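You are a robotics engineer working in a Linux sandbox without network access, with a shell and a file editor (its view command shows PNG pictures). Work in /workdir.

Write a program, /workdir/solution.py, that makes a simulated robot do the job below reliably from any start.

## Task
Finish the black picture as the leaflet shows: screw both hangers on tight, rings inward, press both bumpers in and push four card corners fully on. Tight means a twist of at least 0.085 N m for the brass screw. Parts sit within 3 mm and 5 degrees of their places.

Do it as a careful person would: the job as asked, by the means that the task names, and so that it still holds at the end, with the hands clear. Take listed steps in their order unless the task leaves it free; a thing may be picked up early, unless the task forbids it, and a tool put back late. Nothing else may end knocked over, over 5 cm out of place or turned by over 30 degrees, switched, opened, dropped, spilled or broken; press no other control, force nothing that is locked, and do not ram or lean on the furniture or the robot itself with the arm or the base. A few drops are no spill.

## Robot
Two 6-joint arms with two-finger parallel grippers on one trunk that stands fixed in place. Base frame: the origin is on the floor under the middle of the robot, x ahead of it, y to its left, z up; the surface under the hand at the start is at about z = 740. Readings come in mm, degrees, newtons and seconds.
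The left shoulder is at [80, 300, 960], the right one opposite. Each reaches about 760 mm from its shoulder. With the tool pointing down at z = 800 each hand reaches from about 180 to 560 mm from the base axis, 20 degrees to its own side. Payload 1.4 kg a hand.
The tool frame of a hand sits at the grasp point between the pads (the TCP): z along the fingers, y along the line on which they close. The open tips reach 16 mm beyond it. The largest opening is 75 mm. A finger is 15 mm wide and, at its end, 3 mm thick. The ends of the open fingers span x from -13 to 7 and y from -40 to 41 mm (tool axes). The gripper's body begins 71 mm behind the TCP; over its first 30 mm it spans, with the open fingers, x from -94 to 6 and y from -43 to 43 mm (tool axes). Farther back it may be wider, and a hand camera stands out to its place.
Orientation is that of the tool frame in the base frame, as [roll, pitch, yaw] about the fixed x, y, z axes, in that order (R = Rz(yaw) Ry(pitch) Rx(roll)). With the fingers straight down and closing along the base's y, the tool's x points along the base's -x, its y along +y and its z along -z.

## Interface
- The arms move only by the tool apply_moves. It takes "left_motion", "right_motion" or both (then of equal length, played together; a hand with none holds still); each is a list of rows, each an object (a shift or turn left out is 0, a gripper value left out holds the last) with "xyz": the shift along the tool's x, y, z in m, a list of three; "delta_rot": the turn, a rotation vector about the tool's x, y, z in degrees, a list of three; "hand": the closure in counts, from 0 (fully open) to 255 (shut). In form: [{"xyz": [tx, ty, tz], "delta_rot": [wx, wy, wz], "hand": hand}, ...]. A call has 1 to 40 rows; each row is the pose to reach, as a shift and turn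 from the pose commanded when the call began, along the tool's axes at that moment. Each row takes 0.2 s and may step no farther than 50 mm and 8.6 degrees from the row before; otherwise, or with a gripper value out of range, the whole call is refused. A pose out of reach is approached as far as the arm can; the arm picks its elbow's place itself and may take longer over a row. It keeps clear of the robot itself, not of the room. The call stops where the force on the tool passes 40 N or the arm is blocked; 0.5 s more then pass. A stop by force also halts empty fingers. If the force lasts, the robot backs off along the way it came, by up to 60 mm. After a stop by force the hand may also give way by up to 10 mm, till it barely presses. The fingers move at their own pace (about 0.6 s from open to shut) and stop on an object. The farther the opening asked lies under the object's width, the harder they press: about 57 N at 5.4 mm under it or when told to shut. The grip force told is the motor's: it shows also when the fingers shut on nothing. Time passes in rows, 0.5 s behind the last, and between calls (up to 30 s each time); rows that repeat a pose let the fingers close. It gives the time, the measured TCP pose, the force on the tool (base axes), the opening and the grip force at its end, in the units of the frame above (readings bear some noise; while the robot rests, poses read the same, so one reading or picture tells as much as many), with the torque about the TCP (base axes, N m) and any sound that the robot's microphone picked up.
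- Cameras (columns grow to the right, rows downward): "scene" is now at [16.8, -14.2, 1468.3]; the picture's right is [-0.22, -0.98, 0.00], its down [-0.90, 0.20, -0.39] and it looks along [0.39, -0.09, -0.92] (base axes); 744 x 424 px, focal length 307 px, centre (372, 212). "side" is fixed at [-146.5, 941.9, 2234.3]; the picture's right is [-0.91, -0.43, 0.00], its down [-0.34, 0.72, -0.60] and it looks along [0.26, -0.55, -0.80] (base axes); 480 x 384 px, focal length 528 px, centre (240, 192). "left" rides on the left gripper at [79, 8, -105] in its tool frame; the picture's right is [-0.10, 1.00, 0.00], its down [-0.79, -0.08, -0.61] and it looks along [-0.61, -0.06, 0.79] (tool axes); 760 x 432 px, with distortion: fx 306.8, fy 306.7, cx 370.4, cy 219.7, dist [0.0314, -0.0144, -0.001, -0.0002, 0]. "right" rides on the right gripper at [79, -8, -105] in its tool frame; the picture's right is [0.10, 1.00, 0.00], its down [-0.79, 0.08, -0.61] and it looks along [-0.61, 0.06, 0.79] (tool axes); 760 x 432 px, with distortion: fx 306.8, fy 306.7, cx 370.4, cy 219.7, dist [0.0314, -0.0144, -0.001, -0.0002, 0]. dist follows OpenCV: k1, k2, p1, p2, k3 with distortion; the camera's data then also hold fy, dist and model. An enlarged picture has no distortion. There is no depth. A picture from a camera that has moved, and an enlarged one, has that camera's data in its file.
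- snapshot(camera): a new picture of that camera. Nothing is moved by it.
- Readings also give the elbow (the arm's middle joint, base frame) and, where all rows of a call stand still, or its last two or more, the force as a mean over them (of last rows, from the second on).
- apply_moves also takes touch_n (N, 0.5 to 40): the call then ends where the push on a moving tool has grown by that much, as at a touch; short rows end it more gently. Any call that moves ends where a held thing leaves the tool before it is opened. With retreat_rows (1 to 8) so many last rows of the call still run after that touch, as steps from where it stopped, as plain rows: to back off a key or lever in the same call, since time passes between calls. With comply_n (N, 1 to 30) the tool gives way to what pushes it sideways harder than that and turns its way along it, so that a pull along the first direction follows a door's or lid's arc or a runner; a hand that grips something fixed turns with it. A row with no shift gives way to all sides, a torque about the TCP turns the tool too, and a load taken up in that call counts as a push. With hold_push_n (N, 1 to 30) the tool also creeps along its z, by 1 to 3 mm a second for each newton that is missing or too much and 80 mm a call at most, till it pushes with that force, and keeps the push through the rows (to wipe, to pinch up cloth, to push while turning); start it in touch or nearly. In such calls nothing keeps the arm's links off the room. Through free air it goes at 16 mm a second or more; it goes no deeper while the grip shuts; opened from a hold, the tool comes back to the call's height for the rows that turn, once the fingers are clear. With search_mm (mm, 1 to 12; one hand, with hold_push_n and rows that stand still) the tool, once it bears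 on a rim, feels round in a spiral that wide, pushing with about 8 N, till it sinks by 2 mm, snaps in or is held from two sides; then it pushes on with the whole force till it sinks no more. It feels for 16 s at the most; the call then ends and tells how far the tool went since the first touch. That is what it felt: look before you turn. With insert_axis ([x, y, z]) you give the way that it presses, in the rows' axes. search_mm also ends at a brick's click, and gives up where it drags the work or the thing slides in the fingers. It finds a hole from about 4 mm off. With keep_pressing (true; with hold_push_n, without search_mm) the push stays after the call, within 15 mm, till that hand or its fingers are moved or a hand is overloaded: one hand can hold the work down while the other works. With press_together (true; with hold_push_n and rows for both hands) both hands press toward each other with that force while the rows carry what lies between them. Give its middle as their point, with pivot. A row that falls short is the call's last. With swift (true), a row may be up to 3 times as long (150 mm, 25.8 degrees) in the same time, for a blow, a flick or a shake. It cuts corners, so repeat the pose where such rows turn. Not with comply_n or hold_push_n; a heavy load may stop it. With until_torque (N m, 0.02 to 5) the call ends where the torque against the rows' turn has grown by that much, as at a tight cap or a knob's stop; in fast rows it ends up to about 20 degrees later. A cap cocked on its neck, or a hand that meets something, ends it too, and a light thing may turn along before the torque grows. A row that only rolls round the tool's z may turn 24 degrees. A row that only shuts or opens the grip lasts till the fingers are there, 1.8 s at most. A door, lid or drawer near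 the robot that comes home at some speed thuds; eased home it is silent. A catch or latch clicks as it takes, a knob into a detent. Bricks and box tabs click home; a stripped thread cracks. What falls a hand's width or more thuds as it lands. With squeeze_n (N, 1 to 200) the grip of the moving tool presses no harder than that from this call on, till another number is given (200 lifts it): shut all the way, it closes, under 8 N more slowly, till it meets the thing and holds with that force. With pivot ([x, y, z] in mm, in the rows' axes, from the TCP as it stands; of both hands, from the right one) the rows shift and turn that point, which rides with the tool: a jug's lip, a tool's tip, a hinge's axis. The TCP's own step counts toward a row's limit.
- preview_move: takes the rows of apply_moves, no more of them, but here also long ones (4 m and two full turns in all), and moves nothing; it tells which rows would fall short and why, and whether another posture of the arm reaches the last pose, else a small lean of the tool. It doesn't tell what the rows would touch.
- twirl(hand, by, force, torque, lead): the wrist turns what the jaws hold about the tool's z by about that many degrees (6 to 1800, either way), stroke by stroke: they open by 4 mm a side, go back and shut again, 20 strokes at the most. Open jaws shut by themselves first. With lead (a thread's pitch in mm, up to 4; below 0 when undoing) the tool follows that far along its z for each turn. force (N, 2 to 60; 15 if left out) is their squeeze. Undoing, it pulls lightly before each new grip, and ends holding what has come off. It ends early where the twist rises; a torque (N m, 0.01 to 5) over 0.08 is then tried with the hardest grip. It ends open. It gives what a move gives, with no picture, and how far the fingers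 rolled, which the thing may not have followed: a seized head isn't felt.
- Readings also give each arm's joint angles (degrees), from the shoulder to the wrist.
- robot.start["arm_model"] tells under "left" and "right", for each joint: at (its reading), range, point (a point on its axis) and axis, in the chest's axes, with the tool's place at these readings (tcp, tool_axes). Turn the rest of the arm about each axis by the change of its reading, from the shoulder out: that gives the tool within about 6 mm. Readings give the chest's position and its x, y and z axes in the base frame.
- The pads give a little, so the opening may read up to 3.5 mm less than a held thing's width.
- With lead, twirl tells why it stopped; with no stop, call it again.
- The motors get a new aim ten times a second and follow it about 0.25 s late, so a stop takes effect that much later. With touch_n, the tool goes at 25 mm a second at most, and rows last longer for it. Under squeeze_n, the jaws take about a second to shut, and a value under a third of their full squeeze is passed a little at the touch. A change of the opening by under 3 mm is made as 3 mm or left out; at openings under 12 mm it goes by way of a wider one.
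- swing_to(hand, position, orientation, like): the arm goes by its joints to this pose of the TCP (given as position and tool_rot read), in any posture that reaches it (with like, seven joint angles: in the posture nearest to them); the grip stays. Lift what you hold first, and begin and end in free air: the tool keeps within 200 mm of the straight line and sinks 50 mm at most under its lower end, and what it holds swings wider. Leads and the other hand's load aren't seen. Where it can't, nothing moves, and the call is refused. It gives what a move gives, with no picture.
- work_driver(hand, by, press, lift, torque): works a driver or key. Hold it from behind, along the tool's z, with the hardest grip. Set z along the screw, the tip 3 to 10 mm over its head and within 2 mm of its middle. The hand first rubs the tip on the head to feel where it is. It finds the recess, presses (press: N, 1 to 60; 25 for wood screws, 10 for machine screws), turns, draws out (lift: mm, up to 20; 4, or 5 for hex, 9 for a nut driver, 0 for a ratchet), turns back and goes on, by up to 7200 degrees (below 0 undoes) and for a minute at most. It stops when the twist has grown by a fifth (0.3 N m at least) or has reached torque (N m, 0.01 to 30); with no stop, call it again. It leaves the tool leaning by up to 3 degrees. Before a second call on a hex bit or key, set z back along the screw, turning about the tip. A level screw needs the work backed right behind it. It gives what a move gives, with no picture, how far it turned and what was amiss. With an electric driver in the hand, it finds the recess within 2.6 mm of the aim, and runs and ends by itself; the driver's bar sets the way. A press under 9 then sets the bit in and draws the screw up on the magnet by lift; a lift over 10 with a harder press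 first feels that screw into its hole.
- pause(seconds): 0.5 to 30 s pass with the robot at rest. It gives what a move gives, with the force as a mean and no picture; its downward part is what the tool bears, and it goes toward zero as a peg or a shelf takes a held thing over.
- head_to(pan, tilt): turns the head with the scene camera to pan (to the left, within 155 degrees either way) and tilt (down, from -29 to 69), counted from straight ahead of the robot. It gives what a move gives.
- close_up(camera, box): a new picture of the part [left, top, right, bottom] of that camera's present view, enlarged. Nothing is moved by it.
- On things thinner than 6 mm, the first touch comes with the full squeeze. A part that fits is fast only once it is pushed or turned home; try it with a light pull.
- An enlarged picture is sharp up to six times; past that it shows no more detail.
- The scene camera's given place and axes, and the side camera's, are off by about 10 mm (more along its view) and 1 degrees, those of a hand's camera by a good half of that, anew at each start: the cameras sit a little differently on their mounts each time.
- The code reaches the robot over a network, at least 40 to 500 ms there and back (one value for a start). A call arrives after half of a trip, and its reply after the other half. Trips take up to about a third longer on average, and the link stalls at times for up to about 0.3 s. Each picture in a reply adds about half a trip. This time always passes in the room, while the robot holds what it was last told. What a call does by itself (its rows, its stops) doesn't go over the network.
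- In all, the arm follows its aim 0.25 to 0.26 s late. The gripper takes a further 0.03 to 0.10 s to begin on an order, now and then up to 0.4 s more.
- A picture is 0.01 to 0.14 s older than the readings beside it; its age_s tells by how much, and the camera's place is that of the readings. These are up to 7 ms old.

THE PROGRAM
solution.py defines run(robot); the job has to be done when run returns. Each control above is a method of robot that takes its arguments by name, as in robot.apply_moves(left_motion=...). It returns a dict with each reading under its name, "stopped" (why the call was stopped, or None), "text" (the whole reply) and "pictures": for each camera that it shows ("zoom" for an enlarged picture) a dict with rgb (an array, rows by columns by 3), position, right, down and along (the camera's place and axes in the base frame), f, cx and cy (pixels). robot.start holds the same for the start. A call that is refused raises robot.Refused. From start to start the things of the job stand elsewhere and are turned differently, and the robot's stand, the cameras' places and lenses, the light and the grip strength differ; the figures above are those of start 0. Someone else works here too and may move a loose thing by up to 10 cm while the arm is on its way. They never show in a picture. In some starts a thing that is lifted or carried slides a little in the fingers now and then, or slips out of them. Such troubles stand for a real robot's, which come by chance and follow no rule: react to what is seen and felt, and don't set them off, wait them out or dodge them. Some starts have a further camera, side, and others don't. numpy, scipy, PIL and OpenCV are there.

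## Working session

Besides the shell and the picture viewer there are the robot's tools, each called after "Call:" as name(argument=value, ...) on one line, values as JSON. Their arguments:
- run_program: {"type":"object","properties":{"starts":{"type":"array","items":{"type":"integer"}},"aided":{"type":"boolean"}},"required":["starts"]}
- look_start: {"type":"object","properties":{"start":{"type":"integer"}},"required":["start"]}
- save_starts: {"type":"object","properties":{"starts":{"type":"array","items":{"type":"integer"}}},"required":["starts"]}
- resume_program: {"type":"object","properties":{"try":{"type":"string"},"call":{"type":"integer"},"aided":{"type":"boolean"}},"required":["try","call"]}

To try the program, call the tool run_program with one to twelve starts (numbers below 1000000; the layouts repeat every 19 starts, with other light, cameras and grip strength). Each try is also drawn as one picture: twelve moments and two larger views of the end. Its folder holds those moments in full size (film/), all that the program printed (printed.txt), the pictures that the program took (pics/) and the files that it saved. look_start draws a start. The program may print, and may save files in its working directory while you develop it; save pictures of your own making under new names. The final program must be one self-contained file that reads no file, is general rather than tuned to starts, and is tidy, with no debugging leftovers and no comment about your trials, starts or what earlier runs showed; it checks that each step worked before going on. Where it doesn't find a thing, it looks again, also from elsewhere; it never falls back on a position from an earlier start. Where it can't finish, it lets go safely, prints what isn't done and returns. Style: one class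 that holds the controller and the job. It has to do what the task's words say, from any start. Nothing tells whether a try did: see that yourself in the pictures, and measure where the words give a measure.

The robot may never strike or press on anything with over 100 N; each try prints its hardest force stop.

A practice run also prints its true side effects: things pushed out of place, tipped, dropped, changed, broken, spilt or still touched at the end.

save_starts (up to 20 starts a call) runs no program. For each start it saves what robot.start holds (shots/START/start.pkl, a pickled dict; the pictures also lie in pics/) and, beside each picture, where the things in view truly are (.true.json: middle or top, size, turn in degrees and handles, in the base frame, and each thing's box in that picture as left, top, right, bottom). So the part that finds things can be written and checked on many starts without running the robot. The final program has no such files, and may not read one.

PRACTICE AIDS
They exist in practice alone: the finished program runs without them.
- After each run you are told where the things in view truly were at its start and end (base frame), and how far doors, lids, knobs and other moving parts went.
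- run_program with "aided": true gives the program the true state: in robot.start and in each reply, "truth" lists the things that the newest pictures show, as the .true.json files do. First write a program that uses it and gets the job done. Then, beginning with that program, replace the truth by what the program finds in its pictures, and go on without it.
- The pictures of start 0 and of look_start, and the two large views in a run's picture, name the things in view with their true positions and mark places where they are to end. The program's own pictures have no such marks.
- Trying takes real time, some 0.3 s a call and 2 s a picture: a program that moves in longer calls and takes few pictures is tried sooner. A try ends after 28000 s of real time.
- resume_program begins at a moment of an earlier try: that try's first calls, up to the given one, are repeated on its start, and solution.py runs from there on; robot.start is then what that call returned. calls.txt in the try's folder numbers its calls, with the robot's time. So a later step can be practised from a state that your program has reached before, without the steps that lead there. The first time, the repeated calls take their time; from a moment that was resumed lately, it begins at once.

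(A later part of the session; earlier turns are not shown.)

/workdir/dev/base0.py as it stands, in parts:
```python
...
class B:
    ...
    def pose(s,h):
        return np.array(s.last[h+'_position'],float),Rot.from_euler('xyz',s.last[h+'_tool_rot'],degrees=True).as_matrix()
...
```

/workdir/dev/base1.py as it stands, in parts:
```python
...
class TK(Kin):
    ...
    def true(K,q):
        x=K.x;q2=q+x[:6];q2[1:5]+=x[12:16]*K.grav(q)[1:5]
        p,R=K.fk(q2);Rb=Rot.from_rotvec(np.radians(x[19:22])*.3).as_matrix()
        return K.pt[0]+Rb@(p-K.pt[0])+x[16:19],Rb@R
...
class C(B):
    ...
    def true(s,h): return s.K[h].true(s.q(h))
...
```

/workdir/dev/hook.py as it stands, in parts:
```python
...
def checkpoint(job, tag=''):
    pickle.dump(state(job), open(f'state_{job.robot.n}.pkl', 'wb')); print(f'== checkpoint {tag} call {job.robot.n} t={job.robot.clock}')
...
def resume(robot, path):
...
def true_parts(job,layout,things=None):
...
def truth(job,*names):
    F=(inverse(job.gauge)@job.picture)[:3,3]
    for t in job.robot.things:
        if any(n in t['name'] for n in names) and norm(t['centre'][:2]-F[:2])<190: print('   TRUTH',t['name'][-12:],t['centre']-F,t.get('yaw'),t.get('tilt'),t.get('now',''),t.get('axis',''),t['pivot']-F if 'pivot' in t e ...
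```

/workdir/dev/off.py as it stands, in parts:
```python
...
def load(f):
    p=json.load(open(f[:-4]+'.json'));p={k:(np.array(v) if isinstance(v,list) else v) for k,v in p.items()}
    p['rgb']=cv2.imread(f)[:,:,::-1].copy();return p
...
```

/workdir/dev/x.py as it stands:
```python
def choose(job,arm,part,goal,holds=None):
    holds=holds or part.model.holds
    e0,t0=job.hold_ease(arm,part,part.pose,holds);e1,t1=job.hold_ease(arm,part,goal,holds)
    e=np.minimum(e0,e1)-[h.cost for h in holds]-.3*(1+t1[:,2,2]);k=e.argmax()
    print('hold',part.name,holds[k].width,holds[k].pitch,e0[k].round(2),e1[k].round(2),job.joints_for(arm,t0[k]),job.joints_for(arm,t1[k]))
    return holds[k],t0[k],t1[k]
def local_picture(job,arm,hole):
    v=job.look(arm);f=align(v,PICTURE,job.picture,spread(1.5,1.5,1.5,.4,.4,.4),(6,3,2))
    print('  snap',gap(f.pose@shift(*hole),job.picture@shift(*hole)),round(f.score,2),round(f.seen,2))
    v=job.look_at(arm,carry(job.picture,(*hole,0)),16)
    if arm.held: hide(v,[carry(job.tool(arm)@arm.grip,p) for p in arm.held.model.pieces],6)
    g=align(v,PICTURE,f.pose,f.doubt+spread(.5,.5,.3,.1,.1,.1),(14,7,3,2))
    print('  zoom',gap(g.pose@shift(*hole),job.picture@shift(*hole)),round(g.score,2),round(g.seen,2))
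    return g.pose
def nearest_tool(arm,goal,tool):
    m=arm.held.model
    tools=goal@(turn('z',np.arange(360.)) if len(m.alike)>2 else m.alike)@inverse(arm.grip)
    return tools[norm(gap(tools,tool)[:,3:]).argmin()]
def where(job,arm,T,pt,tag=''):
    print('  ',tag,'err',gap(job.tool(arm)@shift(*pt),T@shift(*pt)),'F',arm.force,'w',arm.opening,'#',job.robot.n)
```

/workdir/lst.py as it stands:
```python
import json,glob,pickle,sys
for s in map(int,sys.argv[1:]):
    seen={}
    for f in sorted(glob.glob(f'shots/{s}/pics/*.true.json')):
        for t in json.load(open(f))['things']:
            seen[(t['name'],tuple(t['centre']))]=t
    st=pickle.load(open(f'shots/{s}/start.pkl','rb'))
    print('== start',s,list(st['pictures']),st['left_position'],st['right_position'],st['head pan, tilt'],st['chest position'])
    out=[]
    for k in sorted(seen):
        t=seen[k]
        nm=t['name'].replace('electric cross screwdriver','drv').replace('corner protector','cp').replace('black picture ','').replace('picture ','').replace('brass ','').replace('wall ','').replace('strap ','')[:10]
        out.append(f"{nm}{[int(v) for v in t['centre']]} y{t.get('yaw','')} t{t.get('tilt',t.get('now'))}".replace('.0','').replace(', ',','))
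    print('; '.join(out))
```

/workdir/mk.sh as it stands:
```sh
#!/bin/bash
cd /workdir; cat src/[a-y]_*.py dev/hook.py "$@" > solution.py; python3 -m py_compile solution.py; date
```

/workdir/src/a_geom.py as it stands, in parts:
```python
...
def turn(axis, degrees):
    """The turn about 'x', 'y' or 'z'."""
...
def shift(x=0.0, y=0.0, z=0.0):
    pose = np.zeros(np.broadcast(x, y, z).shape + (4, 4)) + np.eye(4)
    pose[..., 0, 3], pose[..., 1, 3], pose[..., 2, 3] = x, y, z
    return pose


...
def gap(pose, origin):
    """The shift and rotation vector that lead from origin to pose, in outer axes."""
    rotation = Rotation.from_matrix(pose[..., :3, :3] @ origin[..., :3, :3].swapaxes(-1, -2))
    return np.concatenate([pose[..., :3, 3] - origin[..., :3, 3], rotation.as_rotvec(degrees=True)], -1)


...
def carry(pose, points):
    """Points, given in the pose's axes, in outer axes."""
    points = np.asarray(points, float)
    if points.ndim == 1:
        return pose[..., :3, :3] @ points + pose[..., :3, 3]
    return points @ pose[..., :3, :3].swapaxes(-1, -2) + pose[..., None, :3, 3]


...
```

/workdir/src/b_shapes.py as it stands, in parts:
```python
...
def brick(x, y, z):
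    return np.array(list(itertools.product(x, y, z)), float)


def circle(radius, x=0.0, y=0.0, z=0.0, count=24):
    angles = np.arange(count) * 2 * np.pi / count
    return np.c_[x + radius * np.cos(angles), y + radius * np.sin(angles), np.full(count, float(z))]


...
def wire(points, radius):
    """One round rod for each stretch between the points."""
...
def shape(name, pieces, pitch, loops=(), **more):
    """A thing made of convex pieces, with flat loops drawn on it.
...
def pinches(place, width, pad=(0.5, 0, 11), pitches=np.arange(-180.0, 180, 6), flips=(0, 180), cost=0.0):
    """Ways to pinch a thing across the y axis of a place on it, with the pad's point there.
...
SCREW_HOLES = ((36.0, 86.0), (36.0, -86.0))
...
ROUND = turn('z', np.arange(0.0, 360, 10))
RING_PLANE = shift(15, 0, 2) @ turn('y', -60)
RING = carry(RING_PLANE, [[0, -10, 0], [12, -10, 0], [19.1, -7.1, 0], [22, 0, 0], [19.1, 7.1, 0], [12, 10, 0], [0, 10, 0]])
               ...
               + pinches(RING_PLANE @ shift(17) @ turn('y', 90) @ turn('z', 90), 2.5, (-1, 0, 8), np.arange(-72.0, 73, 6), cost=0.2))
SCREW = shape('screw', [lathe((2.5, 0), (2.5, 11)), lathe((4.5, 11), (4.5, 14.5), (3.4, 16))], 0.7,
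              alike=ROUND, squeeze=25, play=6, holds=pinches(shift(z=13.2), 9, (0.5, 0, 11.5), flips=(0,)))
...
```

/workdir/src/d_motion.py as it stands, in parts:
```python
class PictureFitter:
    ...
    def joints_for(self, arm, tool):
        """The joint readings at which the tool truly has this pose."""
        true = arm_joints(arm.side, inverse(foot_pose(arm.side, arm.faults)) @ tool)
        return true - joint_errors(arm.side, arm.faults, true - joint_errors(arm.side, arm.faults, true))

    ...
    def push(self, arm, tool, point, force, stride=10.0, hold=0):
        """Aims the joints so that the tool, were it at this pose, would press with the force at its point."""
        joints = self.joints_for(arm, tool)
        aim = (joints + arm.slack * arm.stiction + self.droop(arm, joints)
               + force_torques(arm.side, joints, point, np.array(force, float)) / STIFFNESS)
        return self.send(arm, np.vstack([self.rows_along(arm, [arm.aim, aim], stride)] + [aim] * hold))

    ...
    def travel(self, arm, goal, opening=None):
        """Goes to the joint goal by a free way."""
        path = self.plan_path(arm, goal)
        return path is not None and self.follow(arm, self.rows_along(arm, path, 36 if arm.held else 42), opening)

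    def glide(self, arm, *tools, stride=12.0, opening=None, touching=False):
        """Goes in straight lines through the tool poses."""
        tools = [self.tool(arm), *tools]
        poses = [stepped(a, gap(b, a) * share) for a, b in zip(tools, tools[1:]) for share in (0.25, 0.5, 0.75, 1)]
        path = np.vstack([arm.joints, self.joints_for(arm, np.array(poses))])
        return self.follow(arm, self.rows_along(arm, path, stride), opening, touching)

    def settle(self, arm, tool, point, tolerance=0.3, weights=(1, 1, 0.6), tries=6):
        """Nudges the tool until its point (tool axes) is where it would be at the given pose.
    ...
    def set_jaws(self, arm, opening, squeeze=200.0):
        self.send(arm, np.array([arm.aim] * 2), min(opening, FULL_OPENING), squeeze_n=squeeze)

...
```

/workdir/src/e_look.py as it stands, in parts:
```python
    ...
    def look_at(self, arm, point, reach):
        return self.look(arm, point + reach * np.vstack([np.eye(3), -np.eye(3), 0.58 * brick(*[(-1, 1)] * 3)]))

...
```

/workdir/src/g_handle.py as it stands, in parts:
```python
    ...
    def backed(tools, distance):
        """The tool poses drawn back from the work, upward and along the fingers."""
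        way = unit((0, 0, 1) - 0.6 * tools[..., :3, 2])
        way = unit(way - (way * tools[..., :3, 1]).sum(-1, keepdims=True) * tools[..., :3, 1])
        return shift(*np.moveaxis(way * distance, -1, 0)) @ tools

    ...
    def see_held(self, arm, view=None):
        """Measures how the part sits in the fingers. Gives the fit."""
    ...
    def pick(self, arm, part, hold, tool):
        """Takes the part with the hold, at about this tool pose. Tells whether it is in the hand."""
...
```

```bash
cd /workdir && cat dev/hook.py dev/x.py dev/e7.py dev/e10.py dev/lib.py show.py
```

```text
import sys, time, pickle, traceback
np.set_printoptions(precision=2, suppress=True, linewidth=220)
class Spy:
    def __init__(s, robot):
        s._r = robot; s.start = robot.start; s.Refused = robot.Refused; s.n = 0; s.truth = {}; s.clock = robot.start.get('clock', 0); s.things = robot.start.get('truth', [])
    def __getattr__(s, name):
        f = getattr(s._r, name)
        def g(**k):
            r = f(**k); s.n += 1; s.clock = r.get('clock', s.clock)
            if r.get('truth'): s.things = r['truth']
            if name not in ('snapshot', 'close_up'):
                for l in r['text'].split('\n'):
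                    if not l.startswith(('left_', 'right_', 'clock', 'chest', 'head', 'left joints', 'right joints')): print(f'   >> #{s.n}', l[:260])
            return r
        return g
VIEWS = []
_look = PictureFitter.look
def look(self, arm=None, points=None):
    v = _look(self, arm, points); v.index = len(VIEWS)
    VIEWS.append(dict(call=self.robot.n, arm=arm and arm.name, pose=v.pose.copy(), tool=self.tool(arm) if arm else None, opening=arm and arm.opening, by=sys._getframe(1).f_code.co_name, fits=[]))
    return v
PictureFitter.look = look
def state(job):
    return {k: v for k, v in job.__dict__.items() if k not in ('robot', 'reply')}
def checkpoint(job, tag=''):
    pickle.dump(state(job), open(f'state_{job.robot.n}.pkl', 'wb')); print(f'== checkpoint {tag} call {job.robot.n} t={job.robot.clock}')
def tell(job, *names):
    for t in job.robot.things:
        if any(n in t['name'] for n in names): print('   truth', t['name'], t['centre'], t.get('yaw'), t.get('tilt'), t.get('now', ''), t.get('axis', ''))
def run(robot):
    out = sys.stdout; sys.stdout = open('out.txt', 'w', buffering=1); t0 = time.time()
    spy = Spy(robot)
    try: experiment(spy)
    except Exception: traceback.print_exc(file=sys.stdout); print('EXC', file=out)
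    print('wall', time.time() - t0, 'cpu', time.process_time(), 'views', len(VIEWS))
    pickle.dump(VIEWS, open('views.pkl', 'wb'))
def draw(view, items, name=None, scale=1, crop=False):
    im=cv2.resize(np.clip(view.image,0,255).astype(np.uint8),None,fx=scale,fy=scale,interpolation=cv2.INTER_CUBIC)
    for model,pose in items:
        pts,n,_=outline(view,model,pose)
        for u in (project(view,carry(pose,pts))+.5)*scale-.5:
            if abs(u).max()<1e4: cv2.circle(im,(int(u[0]*16),int(u[1]*16)),12,(255,0,255),-1,cv2.LINE_AA,4)
    if name: cv2.imwrite(name,im[:,:,::-1])
    return im
_align = align
def align(view, model, *a, **k):
    f = _align(view, model, *a, **k)
    if hasattr(view, 'index'): VIEWS[view.index]['fits'].append((model.name, inverse(view.pose) @ f.pose, f.score))
    return f
def resume(robot, path):
    job = PictureFitter.__new__(PictureFitter); job.robot = robot
    job.__dict__.update(pickle.load(open('/workdir/runs/' + path, 'rb')))
    M = {m.name: m for m in globals().values() if isinstance(m, Record) and hasattr(m, 'pieces')}
    for p in job.parts + [job.driver]:
        if hasattr(p, 'model'): p.model = M[p.model.name]
    robot.n = int(path.split('_')[-1][:-4])
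    job.take_in(robot.pause(seconds=0.5))
    return job
def report(job,arm):
    print(arm.name,'faults',arm.faults,'stiction',arm.stiction)
    for s in arm.sightings: print('   ',s.joints,gap(job.tool(arm,s.joints,None,s.slack)@job.camera(arm)@s.seen,s.place))
    if arm.finger_sighting: print('   fingers',gap(job.camera(arm)@arm.finger_sighting.seen,np.eye(4)))
KINDS={'corner protector':CORNER,'strap hanger':HANGER,'brass screw':SCREW,'wall bumper':BUMPER}
FRAMES=[(350,-66),(500,-66),(550,-66),(550,34),(500,-116),(550,-66),(350,-116),(500,-16),(450,-166),(500,-66),(400,-16),(400,-66),(400,-66),(400,-166),(450,-16),(500,-116),(400,-16),(400,34),(350,-66)]
def true_parts(job,layout,things=None):
    import glob,json
    G=job.picture@inverse(shift(*FRAMES[layout],824));job.gauge=G
    T=things or {(t['name'],tuple(t['centre'])):t for f in glob.glob(f'/workdir/shots/{layout}/pics/*.true.json') for t in json.load(open(f))['things']}.values()
    job.parts=[]
    for t in sorted(T,key=lambda t:(t['name'],t['centre'])):
        if t['name'] in KINDS:
            m=KINDS[t['name']];R=turn('z',t['yaw'])@turn('y',0 if m is CORNER else t['tilt'])
            p=shift(*t['centre'])@R@shift(*{'corner':(0,0,-3.5),'hanger':(-3,0,-11.3),'screw':(0,0,-8),'bumper':(0,0,-7.8)}[m.name])
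            job.parts.append(Record(name=f'{m.name} {sum(q.model is m for q in job.parts)}',model=m,pose=G@p,done=False))
    return {p.name:p for p in job.parts}
def truth(job,*names):
    F=(inverse(job.gauge)@job.picture)[:3,3]
    for t in job.robot.things:
        if any(n in t['name'] for n in names) and norm(t['centre'][:2]-F[:2])<190: print('   TRUTH',t['name'][-12:],t['centre']-F,t.get('yaw'),t.get('tilt'),t.get('now',''),t.get('axis',''),t['pivot']-F if 'pivot' in t else '')
def choose(job,arm,part,goal,holds=None):
    holds=holds or part.model.holds
    e0,t0=job.hold_ease(arm,part,part.pose,holds);e1,t1=job.hold_ease(arm,part,goal,holds)
    e=np.minimum(e0,e1)-[h.cost for h in holds]-.3*(1+t1[:,2,2]);k=e.argmax()
    print('hold',part.name,holds[k].width,holds[k].pitch,e0[k].round(2),e1[k].round(2),job.joints_for(arm,t0[k]),job.joints_for(arm,t1[k]))
    return holds[k],t0[k],t1[k]
def local_picture(job,arm,hole):
    v=job.look(arm);f=align(v,PICTURE,job.picture,spread(1.5,1.5,1.5,.4,.4,.4),(6,3,2))
    print('  snap',gap(f.pose@shift(*hole),job.picture@shift(*hole)),round(f.score,2),round(f.seen,2))
    v=job.look_at(arm,carry(job.picture,(*hole,0)),16)
    if arm.held: hide(v,[carry(job.tool(arm)@arm.grip,p) for p in arm.held.model.pieces],6)
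    g=align(v,PICTURE,f.pose,f.doubt+spread(.5,.5,.3,.1,.1,.1),(14,7,3,2))
    print('  zoom',gap(g.pose@shift(*hole),job.picture@shift(*hole)),round(g.score,2),round(g.seen,2))
    return g.pose
def nearest_tool(arm,goal,tool):
    m=arm.held.model
    tools=goal@(turn('z',np.arange(360.)) if len(m.alike)>2 else m.alike)@inverse(arm.grip)
    return tools[norm(gap(tools,tool)[:,3:]).argmin()]
def where(job,arm,T,pt,tag=''):
    print('  ',tag,'err',gap(job.tool(arm)@shift(*pt),T@shift(*pt)),'F',arm.force,'w',arm.opening,'#',job.robot.n)
def experiment(robot):
    job=PictureFitter(robot)
    print(job.survey())
    for arm in job.arms[::-1]:
        print(job.calibrate(arm),robot.n,robot.clock);report(job,arm)
    checkpoint(job)
def experiment(robot):
    job=resume(robot,'013_start0/state_33.pkl');arm=job.arms[0];P=true_parts(job,0)
    for a in job.arms: a.weight=0
    for name,hole,yaw,w in (('hanger 1',SCREW_HOLES[1],90,22.5),('hanger 0',SCREW_HOLES[0],-90,2.5)):
        part=P[name];G=shift(*hole)@turn('z',yaw)
        hold,t0,t1=choose(job,arm,part,job.picture@G,[h for h in HANGER.holds if h.width==w])
        if not job.pick(arm,part,hold,t0): print('pick failed');break
        t1=nearest_tool(arm,job.picture@G,t1)
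        print(job.travel(arm,job.joints_for(arm,shift(z=30)@t1)))
        L=local_picture(job,arm,hole);T=nearest_tool(arm,L@G,t1);pt=arm.grip[:3,3]
        job.glide(arm,shift(z=3)@T);n=robot.n;print('settle',job.settle(arm,shift(z=2)@T,pt,.4,(1,1,.3),12),robot.n-n)
        print(gap(job.see_held(arm).pose,hold.grip));truth(job,'hanger')
        job.glide(arm,T,touching=True);where(job,arm,T,pt)
        job.push(arm,T,pt,(0,0,-2));where(job,arm,T,pt)
        print(gap(job.see_held(arm).pose,hold.grip));truth(job,'hanger')
        job.push(arm,T,pt,(0,0,0));where(job,arm,T,pt)
        job.set_jaws(arm,hold.width+10);arm.held=None;part.pose=L@G;where(job,arm,T,pt)
        job.glide(arm,job.backed(T,30));job.look_at(arm,part.pose[:3,3],25);truth(job,'hanger')
    checkpoint(job)
import glob,os,sys,json,pickle,time
for _f in ('a_geom','b_shapes','c_vision'): exec(open(f'/workdir/src/{_f}.py').read())
np.set_printoptions(precision=2,suppress=True,linewidth=200)
def loadpic(f):
    p=json.load(open(f[:-4]+'.json'));p['rgb']=cv2.imread(f)[:,:,::-1].copy();return p
def given(p): return pose_of(p['position'],np.array([p['right'],p['down'],p['along']]).T)
def loadview(f):
    p=loadpic(f);return view_of(p,given(p))
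def draw(view,items,scale=1):
    im=cv2.resize(np.clip(view.image,0,255).astype(np.uint8),None,fx=scale,fy=scale,interpolation=cv2.INTER_CUBIC)
    for model,pose in items:
        pts,n,_=outline(view,model,pose)
        for u in (project(view,carry(pose,pts))+.5)*scale-.5:
            if abs(u).max()<1e4: cv2.circle(im,(int(u[0]*16),int(u[1]*16)),12,(255,0,255),-1,cv2.LINE_AA,4)
    return im
def tile(ims,cols,out):
    h=max(i.shape[0] for i in ims);w=max(i.shape[1] for i in ims);M=np.zeros((h*((len(ims)+cols-1)//cols),w*cols,3),np.uint8)
    for k,i in enumerate(ims): M[k//cols*h:k//cols*h+i.shape[0],k%cols*w:k%cols*w+i.shape[1]]=i
    cv2.imwrite(out,M[:,:,::-1])
def runviews(d):
    V=pickle.load(open(f'/workdir/runs/{d}/views.pkl','rb'))
    F=sorted(glob.glob(f"/workdir/runs/{d}/pics/*.png"),key=lambda f:int(f.split('/')[-1].split('_')[0]))[-len(V):]
    def get(i):
        v=loadview(F[i]);v.pose=V[i]['pose'].copy();v.info=V[i];return v
    get.n=len(V);get.V=V
    return get
from scipy.spatial import cKDTree
def handview(G,i,name=None):
    v=G(i);T=v.info['tool']
    if T is not None: hide(v,[carry(T,p) for p in [(FINGER+(0,v.info['opening']/2,0))*(1,s,1) for s in (1,-1)]+[PALM]],3)
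    fits=[f for f in v.info['fits'] if name in (None,f[0])]
    if fits: v.fit=v.pose@max(fits,key=lambda f:f[2])[1]
    return v
def fit_shape(make,x0,sig,views,doubt,reaches=(10,7,5,3,3),out='/tmp/m.png',cols=3,crop=170):
    names=list(x0);x=np.array([x0[k] for k in names],float);xp=x.copy();sig=np.array([sig.get(k,1.) for k in names]);poses=[v.fit for v in views];n=len(x)
    for reach in reaches:
        M=make(**dict(zip(names,x)));A=[];b=[];sc=[]
        for j,v in enumerate(views):
            f=align(v,M,poses[j],doubt,(reach*1.5,reach,reach/2+1));poses[j]=f.pose;sc.append(f.score)
            pts,nr,sh=outline(v,M,f.pose,.5);px=project(v,carry(f.pose,pts));k=in_view(v,px)
            o,c=nearest_edges(v,px[k],nr[k],sh[k],reach);px,nr=px[k],nr[k]
            def D(M,P):
                p,m,_=outline(v,M,P,.1);p=project(v,carry(P,p));i=cKDTree(np.c_[p,m*10]).query(np.c_[px,nr*10])[1]
                return ((p[i]-px)*m[i]).sum(1)
            d0=D(M,f.pose);J=np.zeros((len(px),n+6*len(views)))
            for i in range(n): J[:,i]=np.clip((D(make(**dict(zip(names,x+.05*np.eye(n)[i]))),f.pose)-d0)/.05,-30,30)
            for i in range(6): J[:,n+6*j+i]=np.clip((D(M,stepped(f.pose,.05*np.eye(6)[i]))-d0)/.05,-30,30)
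            w=np.sqrt(c)/(1+(o/(reach*.4))**2)/3;A.append(J*w[:,None]);b.append(o*w)
            J=np.zeros((6,n+6*len(views)));J[:,n+6*j:n+6*j+6]=whitener(doubt);A.append(J);b.append(-whitener(doubt)@gap(f.pose,v.fit))
        J=np.zeros((n,n+6*len(views)));J[:,:n]=np.diag(1/sig);A.append(J);b.append((xp-x)/sig)
        s=np.linalg.lstsq(np.vstack(A),np.concatenate(b),rcond=None)[0];x=x+s[:n];poses=[stepped(p,s[n+6*j:n+6*j+6]) for j,p in enumerate(poses)]
    print(np.array(sc),{k:round(float(a),2) for k,a in zip(names,x)});print(np.array([gap(p,v.fit) for p,v in zip(poses,views)]))
    M=make(**dict(zip(names,x)));ims=[]
    for v,p in zip(views,poses):
        a=aimed_view(v,carry(p,M.middle),M.radius*1.1,M.radius*1.1/crop/1.4);ims.append(draw(a,[(M,p)]))
    tile(ims,cols,out)
# show.py rundir cols scale idx... : views with their best fits drawn
exec(open('/workdir/dev/lib.py').read())
MODELS={m.name:m for m in globals().copy().values() if isinstance(m,Record) and hasattr(m,'pieces')}
def render(d,i,scale,raw=False):
    V=pickle.load(open(d+'/views.pkl','rb'))[i]
    n=len(pickle.load(open(d+'/views.pkl','rb')));f=sorted(glob.glob(f"{d}/pics/*.png"),key=lambda f:int(f.split('/')[-1].split('_')[0]))[-n:][i]
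    v=loadview(f);v.pose=np.eye(4);best={}
    for n,p,s in V['fits']:
        if n not in best or s>=best[n][1]: best[n]=(p,s)
    im=draw(v,[] if raw else [(MODELS[n],p) for n,(p,s) in best.items() if n in MODELS],scale)
    cv2.putText(im,f"{d.split('/')[-1]} v{i} #{V['call']} {V['by']} "+' '.join(f'{n}:{s:.2f}' for n,(p,s) in best.items()),(2,11),0,.4,(255,255,0),1,cv2.LINE_AA)
    return im
if __name__=='__main__':
    raw='raw' in sys.argv;A=[a for a in sys.argv if a!='raw']
    ims=[]
    for d in sorted(glob.glob('runs/'+A[1]),key=lambda s:(len(s),s)):
        for a in A[4:]:
            for i in (range(*map(int,a.split(':'))) if ':' in a else [int(a)]):
                try: ims.append(render(d,i,float(A[3]),raw))
                except (IndexError,FileNotFoundError): pass
    tile(ims,int(A[2]),'/tmp/m.png')
```

View /workdir/start0/pics/000_scene.png

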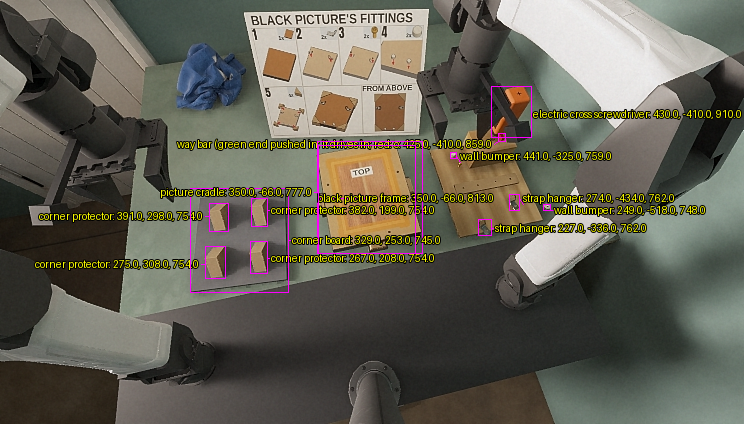

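```bash
cd /workdir && ls runs && cat runs/014_start0/out.txt | head -80 && python3 lst.py 0 1 2 3 | head -120
```

```text
002_start0
003_start0
004_start0
004_start18
004_start19
005_start0
006_start0
007_start0
007_start3
007_start5
007_start6
008_start0
008_start1
008_start2
008_start3
008_start4
008_start5
008_start6
008_start7
008_start8
008_start9
009_start1
010_start1
011_start1
012_start1
013_start0
013_start1
014_start0
hold hanger 1 22.5 -36.0 0.74 1.17 [-42.62  11.47 153.83  -5.62  28.14  48.77] [ 17.4   20.97 114.32  33.45  33.27  66.69]
   refit [ 6.65 -0.11 -0.83 -0.42  0.45 -0.87] 0.58 1.0
   refit [0.95 0.34 0.05 0.2  0.03 0.77] 0.59 1.0
   settled 1.68 6
   width 21.9 22.4 [ 0.79  0.    0.45  0.28 -0.67  0.44]
   held [ 0.81  0.67  0.41  1.23 -0.94  0.03] 0.5 0.89 21.9
True
  snap [ 0.16  0.07  1.03 -0.13 -0.1  -0.03] 0.85 0.93
  zoom [ 0.33  0.11  1.05 -0.13 -0.1  -0.02] 0.61 0.12
settle 0.30912219116219236 10
[ 0.84  1.04  0.19  0.69 -0.62  0.78]
   TRUTH strap hanger [ 36. -83.  16.] 89.0 1   
    err [ 1.    1.21  1.83  0.15 -0.38  0.1 ] F [-1.2  0.1 -0.3] w 21.9 # 64
    err [-1.42 -1.16 -3.1  -0.17  0.63  0.06] F [1.4 0.4 0.4] w 21.9 # 65
[-0.05  1.   -0.02  0.26  1.86  0.58]
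   TRUTH strap hanger [ 35. -83.  12.] 90.0 1   
    err [-0.72 -0.15 -2.22 -0.08  0.54  0.01] F [-0.4 -0.6 -0.3] w 21.9 # 67
    err [ 0.12 -0.04 -2.03  0.01  0.37 -0.  ] F [ 1.1 -0.2  0.3] w 32.9 # 68
   TRUTH strap hanger [ 36. -83.  11.] 90.0 0   
hold hanger 0 2.5 6.0 1.1 1.26 [ 14.62  28.84 133.15  48.49 -11.36  95.55] [ 29.05  42.44  83.52  44.94  28.23 -32.13]
   refit [-0.24 -1.11 -0.05 -0.04  0.12 -0.75] 0.44 1.0
   refit [ 0.23  0.04  0.06  0.04  0.15 -3.69] 0.41 0.97
   settled 0.33 1
   width 3.4 24.1 [-0.57  0.    0.62  0.7   0.42 -0.2 ]
   held [-1.2   0.05  0.22  1.16  4.86 -0.43] 0.27 0.59 3.4
pick failed
== checkpoint  call 79 t=110.2
wall 82.70847821235657 cpu 2.342586509 views 11
== start 0 ['scene', 'right', 'left', 'side'] [310.1, 301.6, 1023.9] [319.7, -233.0, 1023.4] [-12.8, 66.7] [-0.0, 0.0, 960.2]
frame[350,-66,813] y-90 t0; screw[311,-306,759] y37 t0; screw[408,-333,759] y83 t0; corner boa[329,253,745] y-95 t0; cp[267,208,754] y175 t90; cp[275,308,754] y175 t90; cp[382,199,754] y175 t90; cp[391,298,754] y175 t90; drv[430,-410,910] y-90 t0; drv shaft[430,-411,806] y t-0; cradle[350,-66,777] y-90 t0; hanger[227,-336,762] y23 t0; hanger[274,-434,762] y14 t0; bumper[249,-518,748] y-101 t180; bumper[441,-325,759] y-62 t0; way bar (g[425,-410,859] y t5
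== start 1 ['scene', 'right', 'left', 'side'] [307.1, 301.7, 1023.3] [225.5, -499.3, 1023.1] [-9.7, 62.3] [0.0, -0.0, 959.9]
screw[394,-350,759] y-105 t0; screw[555,-303,759] y163 t0; corner boa[475,246,745] y-92 t0; cp[415,198,754] y178 t90; cp[418,298,754] y178 t90; cp[531,194,754] y178 t90; cp[534,294,754] y178 t90; drv[572,-413,910] y-96 t0; drv shaft[572,-414,806] y t-0; hanger boa[491,-375,748] y-96 t0; hanger[349,-331,751] y-7 t0; hanger[432,-417,762] y-158 t0; tool block[572,-414,786] y-96 t0; bumper[483,-404,759] y84 t0; way bar (g[567,-413,859] y t5
== start 2 ['scene', 'right', 'left', 'side'] [306.9, 301.8, 1023.0] [304.5, -251.7, 1023.5] [-1.4, 57.6] [0.0, -0.0, 960.1]
frame[550,-66,813] y-90 t0; screw[436,-372,759] y-175 t0; screw[570,-290,759] y-49 t0; corner boa[557,243,745] y-89 t0; cp[499,293,754] y-179 t90; cp[500,193,754] y-179 t90; cp[615,294,754] y-179 t90; cp[616,194,754] y-179 t90; drv[615,-417,910] y-91 t0; hanger boa[531,-387,748] y-91 t0; cradle[550,-66,777] y-90 t0; hanger[380,-379,751] y19 t0; hanger[447,-436,762] y-5 t0; bumper[465,-298,759] y70 t0; bumper[555,-379,759] y170 t0; way bar (g[610,-417,859] y t5
== start 3 ['scene', 'right', 'left', 'side'] [259.6, 463.1, 1020.7] [262.5, -460.5, 1020.6] [4.9, 56.3] [-0.1, -0.1, 960.0]
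screw[413,-301,748] y65 t12; screw[455,-203,759] y160 t0; corner boa[541,357,745] y-88 t0; cp[481,405,754] y-178 t90; cp[485,305,754] y-178 t90; cp[597,409,754] y-178 t90; cp[601,309,754] y-178 t90; drv[630,-310,910] y-90 t0; hanger boa[545,-281,748] y-90 t0; hanger[392,-227,751] y1 t0; hanger[486,-323,762] y127 t0; bumper[406,-262,748] y10 t0; bumper[441,-419,748] y-169 t180
```

```bash
cd /workdir && cat > dev/t13.py <<'E'
import json,glob,numpy as np
FRAMES=[(350,-66),(500,-66),(550,-66),(550,34),(500,-116),(550,-66),(350,-116),(500,-16),(450,-166),(500,-66),(400,-16),(400,-66),(400,-66),(400,-166),(450,-16),(500,-116),(400,-16),(400,34),(350,-66)]
for L in range(19):
    T={(t['name'],tuple(t['centre'])):t for f in glob.glob(f'/workdir/shots/{L}/pics/*.true.json') for t in json.load(open(f))['things']}.values()
    s=f'{L} F{FRAMES[L]} '
    for t in sorted(T,key=lambda t:t['name']):
        n={'strap hanger':'H','brass screw':'S','wall bumper':'B','electric cross screwdriver':'D'}.get(t['name'])
        if n: s+=f"{n}{[int(v) for v in t['centre']]}".replace(' ','')+(f"y{int(t['yaw'])}" if n in 'HD' else '')+(f"t{t['tilt']}" if t['tilt'] else '')+' '
    print(s)
E
python3 dev/t13.py; ls runs/005_start0/pics | head -50; cat runs/005_start0/printed.txt | head -5
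```

```text
0 F(350, -66) S[311,-306,759] S[408,-333,759] D[430,-410,910]y-90 H[227,-336,762]y23 H[274,-434,762]y14 B[441,-325,759] B[249,-518,748]t180 
1 F(500, -66) S[555,-303,759] S[394,-350,759] D[572,-413,910]y-96 H[349,-331,751]y-7 H[432,-417,762]y-158 B[483,-404,759] 
2 F(550, -66) S[570,-290,759] S[436,-372,759] D[615,-417,910]y-91 H[380,-379,751]y19 H[447,-436,762]y-5 B[555,-379,759] B[465,-298,759] 
3 F(550, 34) S[455,-203,759] S[413,-301,748]t12 D[630,-310,910]y-90 H[392,-227,751]y1 H[486,-323,762]y127 B[406,-262,748] B[441,-419,748]t180 
4 F(500, -116) S[550,-339,759] S[524,-490,759] D[580,-460,910]y-90 H[439,-393,762]y-105 H[380,-404,762]y88 B[355,-473,748] B[410,-551,748] 
5 F(550, -66) S[572,-299,759] S[498,-364,759] D[639,-426,910]y-90 H[385,-353,751]y156 H[480,-432,762]y-90 B[445,-346,759] B[453,-477,759] 
6 F(350, -116) S[347,-548,748] S[368,-375,759] D[430,-460,910]y-90 H[254,-409,762]y90 H[193,-391,751]y-180t60 B[397,-343,759] 
7 F(500, -16) S[586,-251,759] S[451,-370,759] D[580,-360,910]y-90 H[518,-380,762]y-85 H[371,-273,762]y164 B[369,-366,759] 
8 F(450, -166) S[541,-400,759] S[302,-425,748] D[530,-510,910]y-90 H[407,-506,762]y-89 H[323,-533,762]y88 B[469,-516,759] B[569,-406,759] 
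9 F(500, -66) S[596,-284,759] D[573,-418,910]y-91 H[444,-359,762]y-37 H[427,-434,762]y-56 B[603,-333,759] B[387,-304,759] 
10 F(400, -16) S[520,-266,759] S[346,-351,759] D[486,-368,910]y-94 H[348,-303,762]y-173 H[249,-355,751]y-128 B[295,-361,759] B[311,-461,748]t180 
11 F(400, -66) S[440,-496,759] S[274,-375,759] D[476,-422,910]y-92 H[246,-437,751]y1 H[340,-392,762]y107 B[283,-327,759] B[302,-278,759] 
12 F(400, -66) S[347,-461,759] S[439,-331,759] D[480,-410,910]y-90 H[238,-404,751]y81 H[309,-445,762]y104 B[353,-419,759] B[413,-517,748]t180 
13 F(400, -166) S[292,-417,759] S[449,-433,759] D[487,-509,910]y-88 H[318,-468,762]y34 H[513,-421,762]y-16 B[260,-451,748] B[335,-366,748] 
14 F(450, -16) S[465,-250,759] S[492,-298,759] D[539,-376,910]y-91 H[323,-346,762]y-15 H[377,-356,762]y-176 B[480,-346,759] B[433,-258,759] 
15 F(500, -116) S[603,-324,759] S[609,-382,759] D[580,-460,910]y-90 H[346,-408,751]y-126 H[344,-470,751]y161t60 B[543,-377,759] B[435,-520,759] 
16 F(400, -16) S[276,-263,759] S[281,-332,759] D[480,-360,910]y-90 H[336,-332,762]y-147 H[239,-348,751]y-80 B[273,-300,759] B[340,-197,748]t180 
17 F(400, 34) S[330,-361,759] S[331,-269,759] D[482,-311,910]y-90 H[272,-317,762]y84 H[279,-255,762]y144 B[321,-328,759] B[516,-202,759] 
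18 F(350, -66) S[293,-262,748] S[371,-352,759] D[430,-410,910]y-90 H[298,-334,762]y71 H[200,-422,751]y135t60 
000_left.json
000_left.png
000_right.json
000_right.png
000_scene.json
000_scene.png
000_side.json
000_side.png
003_zoom.json
003_zoom.png
008_zoom.json
008_zoom.png
013_zoom.json
013_zoom.png
019_zoom.json
019_zoom.png
024_zoom.json
024_zoom.png
029_zoom.json
029_zoom.png
034_zoom.json
034_zoom.png
039_right.json
039_right.png
042_right.json
042_right.png
046_zoom.json
046_zoom.png
047_zoom.json
047_zoom.png
051_zoom.json
051_zoom.png
```

```bash
cd /workdir && python3 - <<'E'
import cv2,numpy as np
fs=['003_zoom','008_zoom','019_zoom','029_zoom','046_zoom','051_zoom']
ims=[cv2.imread(f'runs/005_start0/pics/{f}.png') for f in fs]
ims=[cv2.resize(i,(760,432)) for i in ims]
cv2.imwrite('/tmp/m.png',np.vstack([np.hstack(ims[i:i+2]) for i in (0,2,4)]))
E
```

```text
(no output)
```

View /tmp/m.png

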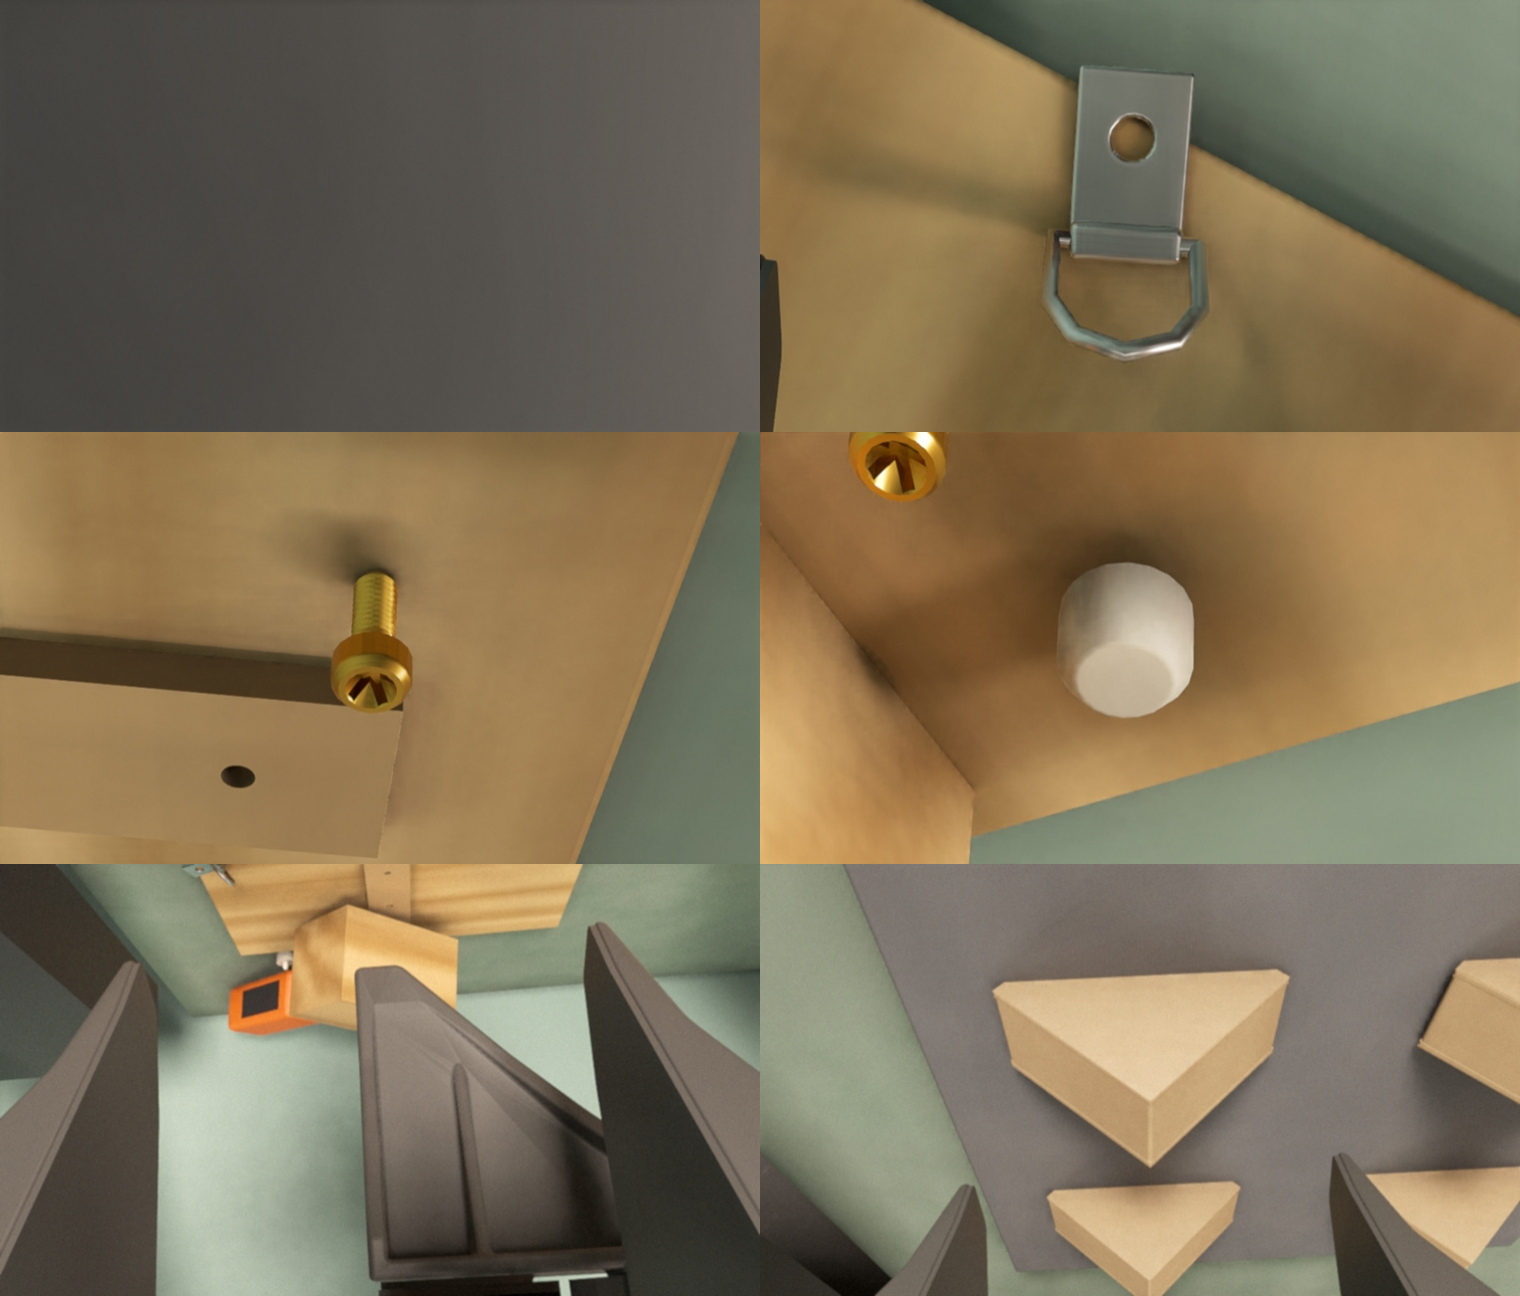

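```bash
cd /workdir && python3 - <<'E'
import re
s=open('src/b_shapes.py').read()
a=s.index("RING_PLANE = ");b=s.index("SCREW = shape")
s=s[:a]+'''RING_PLANE = shift(14, 0, 2.8) @ turn('y', -60)
RING = carry(RING_PLANE, [(x, y, 0) for x, y in ((0, -9.8), (12, -9.8), (18.3, -6.8), (21, 0), (18.3, 6.8), (12, 9.8), (0, 9.8))])
HANGER = shape('hanger', [brick((-9, 14), (-7.5, 7.5), (0, 1.3)), brick((11.8, 15.7), (-7.5, 7.5), (0.5, 4.4))]
               + wire(RING, 1.1), 1.2, [(circle(3.05, z=1.3, count=16), 0), (circle(3.05, count=16)[::-1], 0)],
               alike=np.eye(4)[None], squeeze=25, play=7,
               holds=pinches(RING_PLANE @ shift(8.5) @ turn('y', 60), 22, (0.5, 0, 10))
               + pinches(RING_PLANE @ shift(16) @ turn('y', 90) @ turn('z', 90), 2.5, (-1, 0, 8), np.arange(-72.0, 73, 6), cost=0.2))
'''+s[b:]
open('src/b_shapes.py','w').write(s)
E
cat > dev/e11.py <<'E'
def experiment(robot):
    job=resume(robot,'013_start0/state_33.pkl');arm=job.arms[0];P=true_parts(job,0)
    for a in job.arms: a.weight=0
    for name,hole,yaw in (('hanger 1',SCREW_HOLES[1],90),):
        part=P[name];G=shift(*hole)@turn('z',yaw)
        hold,t0,t1=choose(job,arm,part,job.picture@G,[h for h in HANGER.holds if h.width==22])
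        if not job.pick(arm,part,hold,t0): print('pick failed');break
        t1=nearest_tool(arm,job.picture@G,t1)
        print(job.travel(arm,job.joints_for(arm,shift(z=30)@t1)))
        L=local_picture(job,arm,hole);T=nearest_tool(arm,L@G,t1);pt=arm.grip[:3,3]
        job.glide(arm,shift(z=3)@T);n=robot.n;print('settle',job.settle(arm,shift(z=1)@T,pt,.4,(1,1,.3),12),robot.n-n)
        print(gap(job.see_held(arm).pose,hold.grip));truth(job,'hanger')
        job.glide(arm,shift(z=-3)@T,touching=True);where(job,arm,T,pt)
        print(gap(job.see_held(arm).pose,hold.grip));truth(job,'hanger')
        job.set_jaws(arm,hold.width+10);arm.held=None;part.pose=L@G;where(job,arm,T,pt)
        job.glide(arm,job.backed(T,30));job.look_at(arm,part.pose[:3,3],25);truth(job,'hanger')
    checkpoint(job)
    part=P['screw 0'];G=shift(*hole)
    hold,t0,t1=choose(job,arm,part,job.picture@G)
    print(job.pick(arm,part,hold,t0))
    t1=nearest_tool(arm,job.picture@G,t1)
    print(job.travel(arm,job.joints_for(arm,shift(z=25)@t1)))
    L=local_picture(job,arm,hole);T=nearest_tool(arm,L@G,t1);pt=arm.grip[:3,3]
    job.glide(arm,shift(z=5)@T);n=robot.n;print('settle',job.settle(arm,shift(z=3)@T,pt,.3,(1,1,.3),12),robot.n-n)
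    print(gap(job.see_held(arm).pose,hold.grip));truth(job,'screw','hanger')
    job.T=T;checkpoint(job)
    for z in (0,-3,-6,-10):
        job.push(arm,shift(z=z)@T,pt,(0,0,0));where(job,arm,T,pt)
        print(gap(job.see_held(arm).pose,hold.grip));truth(job,'screw','hanger')
    job.set_jaws(arm,hold.width+10);arm.held=None;part.pose=L@G;where(job,arm,T,pt)
    job.glide(arm,job.backed(T,30));job.look_at(arm,part.pose[:3,3],25);truth(job,'screw','hanger')
    checkpoint(job)
E
./mk.sh dev/x.py dev/e11.py
```

```text
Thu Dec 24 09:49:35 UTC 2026
```

Call:
resume_program(try="013_start0", call=33, aided=true)

```text
start 0: the program ran to its end; ended at 133 s after 71 calls; force stops 0; side effects: none; picture: runs/015_start0/film.png
truly, at the start (base frame, mm): corner protector middle [275.0, 308.0, 754.0], turned 175.0 degrees; corner protector middle [267.0, 208.0, 754.0], turned 175.0 degrees; corner protector middle [382.0, 199.0, 754.0], turned 175.0 degrees; corner protector middle [391.0, 298.0, 754.0], turned 175.0 degrees; strap hanger middle [227.0, -336.0, 762.0], turned 23.0 degrees; strap hanger middle [274.0, -434.0, 762.0], turned 14.0 degrees; brass screw middle [311.0, -306.0, 759.0], turned 37.0 degrees; wall bumper middle [441.0, -325.0, 759.0], turned -62.0 degrees; brass screw middle [408.0, -333.0, 759.0], turned 83.0 degrees; wall bumper middle [249.0, -518.0, 748.0], turned -101.0 degrees; electric cross screwdriver middle [430.0, -410.0, 910.0], turned -90.0 degrees; way bar (green end pushed in: it drives in; red: o middle [425.0, -410.0, 859.0], slid to 5.0 (shut -5.0, open 5.0); black picture frame middle [350.0, -66.0, 813.0], turned -90.0 degrees; corner board middle [329.0, 253.0, 745.0], turned -95.0 degrees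; electric cross screwdriver shaft middle [430.0, -411.0, 806.0], turned to -0.0 degrees (shut 0.0, open 360.0); picture cradle middle [350.0, -66.0, 777.0], turned -90.0 degrees
truly, at the end (base frame, mm): corner protector middle [275.0, 308.0, 754.0], turned 175.0 degrees; corner protector middle [267.0, 208.0, 754.0], turned 175.0 degrees; corner protector middle [382.0, 199.0, 754.0], turned 175.0 degrees; corner protector middle [391.0, 298.0, 754.0], turned 175.0 degrees; strap hanger middle [227.0, -336.0, 762.0], turned 23.0 degrees; strap hanger middle [386.0, -147.0, 835.0], turned 89.0 degrees; brass screw middle [386.0, -147.0, 831.0], turned 109.0 degrees; wall bumper middle [441.0, -325.0, 759.0], turned -62.0 degrees; black picture frame middle [350.0, -66.0, 813.0], turned -90.0 degrees; picture cradle middle [350.0, -66.0, 777.0], turned -90.0 degrees; hanger board middle [345.0, -381.0, 748.0], turned -90.0 degrees; tool block middle [430.0, -411.0, 786.0], turned -90.0 degrees; hanger leaflet middle [669.0, -67.0, 873.0], turned -100.0 degrees; corner board middle [329.0, 253.0, 745.0], turned -95.0 degrees
truly, parts that move: way bar (green end pushed in: it drives in; red: o slides from -5 (shut) to 5 (open) mm: 5 at the start, 5 to 5 on the way, 5 at the end; electric cross screwdriver shaft turns from 0 (shut) to 360 (open) degrees: -0 at the start, -0 to -0 on the way, -0 at the end
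```

```bash
cd /workdir && cat runs/015*/out.txt; python3 show.py '015*' 3 0.7 6:21
```

```text
hold hanger 1 22 -42.0 0.71 1.14 [-45.44  12.89 156.54 -12.56  33.92  49.47] [ 14.36  20.95 116.59  30.93  39.57  68.87]
   refit [ 0.27 -1.88 -0.25 -0.42 -0.37 -0.45] 0.64 1.0
   refit [ 0.65  0.76  0.24  0.26 -0.05 -0.47] 0.59 1.0
   settled 0.27 6
   width 21.9 21.3 [-0.14  0.    0.55 -0.93 -0.75  0.32]
   held [-0.44  0.33 -0.02 -1.07  0.19  0.13] 0.6 0.92 21.9
True
  snap [-1.25  0.29  0.36 -0.05  0.13 -0.23] 0.69 0.94
  zoom [-1.22  0.12  0.25 -0.04  0.13 -0.22] 0.23 0.13
settle 0.7307983523793995 12
[-0.32  0.47 -0.51 -0.92  0.49  0.21]
   TRUTH strap hanger [ 34. -83.  13.] 88.0 1   
    err [ 1.76  0.71 -1.46  0.21 -0.33  0.3 ] F [-2.7  0.7  2.1] w 21.9 # 66
[-0.31  0.67 -0.73 -0.55  0.9   0.68]
   TRUTH strap hanger [ 36. -81.  11.] 89.0 0   
    err [ 1.83  0.51 -1.35  0.2  -0.4   0.13] F [-0.7  1.   0.9] w 31.9 # 68
   TRUTH strap hanger [ 36. -81.  11.] 89.0 0   
== checkpoint  call 70 t=98.0
hold screw 0 9 -12.0 1.27 1.25 [  0.01  15.1  139.57  16.94   6.17  34.26] [ 25.65  24.46 104.29  46.91   9.88  61.76]
   refit [ 3.14  1.03 -0.14  0.45  0.12 -0.48] 0.58 1.0
   refit [ 0.7  -0.54 -0.02 -0.   -0.43 -4.78] 0.6 1.0
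   settled 0.47 2
   width 8.1 23.8 [ 0.99  0.    0.39 -0.56  0.34  0.26]
   held [ -1.82   0.62   0.9   -0.86 -12.21   0.25] 0.64 0.61 8.1
True
True
  snap [-0.64  0.66  0.35 -0.31 -0.01  0.11] 0.82 0.68
  zoom [-0.68  0.72  0.37 -0.31 -0.02  0.1 ] 0.33 0.13
settle 0.09071117012122722 8
[ 0.9   0.53  0.19 -1.   -1.1   0.28]
   TRUTH strap hanger [ 36. -81.  11.] 89.0 0   
   TRUTH brass screw [ 35. -88.  12.] 90.0 14   
== checkpoint  call 93 t=123.3
    err [ 0.42  0.16  2.9   0.13 -0.87 -0.05] F [-0.8  0.   0.6] w 8.1 # 94
[ 1.01  0.54 -0.05 -1.33 -1.6   0.08]
   TRUTH strap hanger [ 36. -81.  11.] 89.0 0   
   TRUTH brass screw [ 35. -87.  13.] 90.0 13   
    err [ 0.25  1.75  1.1   0.13 -0.86  0.15] F [ 0.9 -0.5  1.2] w 8.1 # 96
[ 1.13  0.52 -0.3  -1.69 -1.93 -0.01]
   TRUTH strap hanger [ 36. -81.  11.] 89.0 0   
   TRUTH brass screw [ 35. -87.  11.] 90.0 13   
    err [ 1.25  0.82 -0.08  0.13 -0.86 -0.05] F [-1.8 -0.3  2.2] w 8.1 # 98
[ 1.23  0.49 -0.46 -1.75 -2.01 -0.06]
   TRUTH strap hanger [ 36. -81.  11.] 89.0 1   
   TRUTH brass screw [ 35. -86.  10.] 90.0 13   
    err [ 1.49  0.81 -0.28  0.13 -0.96 -0.05] F [0.2 0.8 4.2] w 8.1 # 100
[ 1.32  0.47 -0.62 -1.76 -2.1  -0.1 ]
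   TRUTH strap hanger [ 36. -81.  11.] 90.0 1   
   TRUTH brass screw [ 36. -86.  10.] 90.0 13   
    err [ 1.12  0.93  0.41 -0.08 -1.05  0.05] F [ 0.8  0.5 -0.2] w 19.1 # 102
   TRUTH strap hanger [ 36. -81.  11.] 89.0 0   
   TRUTH brass screw [ 36. -81.   7.] 109.0 63   
== checkpoint  call 104 t=132.6
wall 106.9123809337616 cpu 2.730618584 views 19
```

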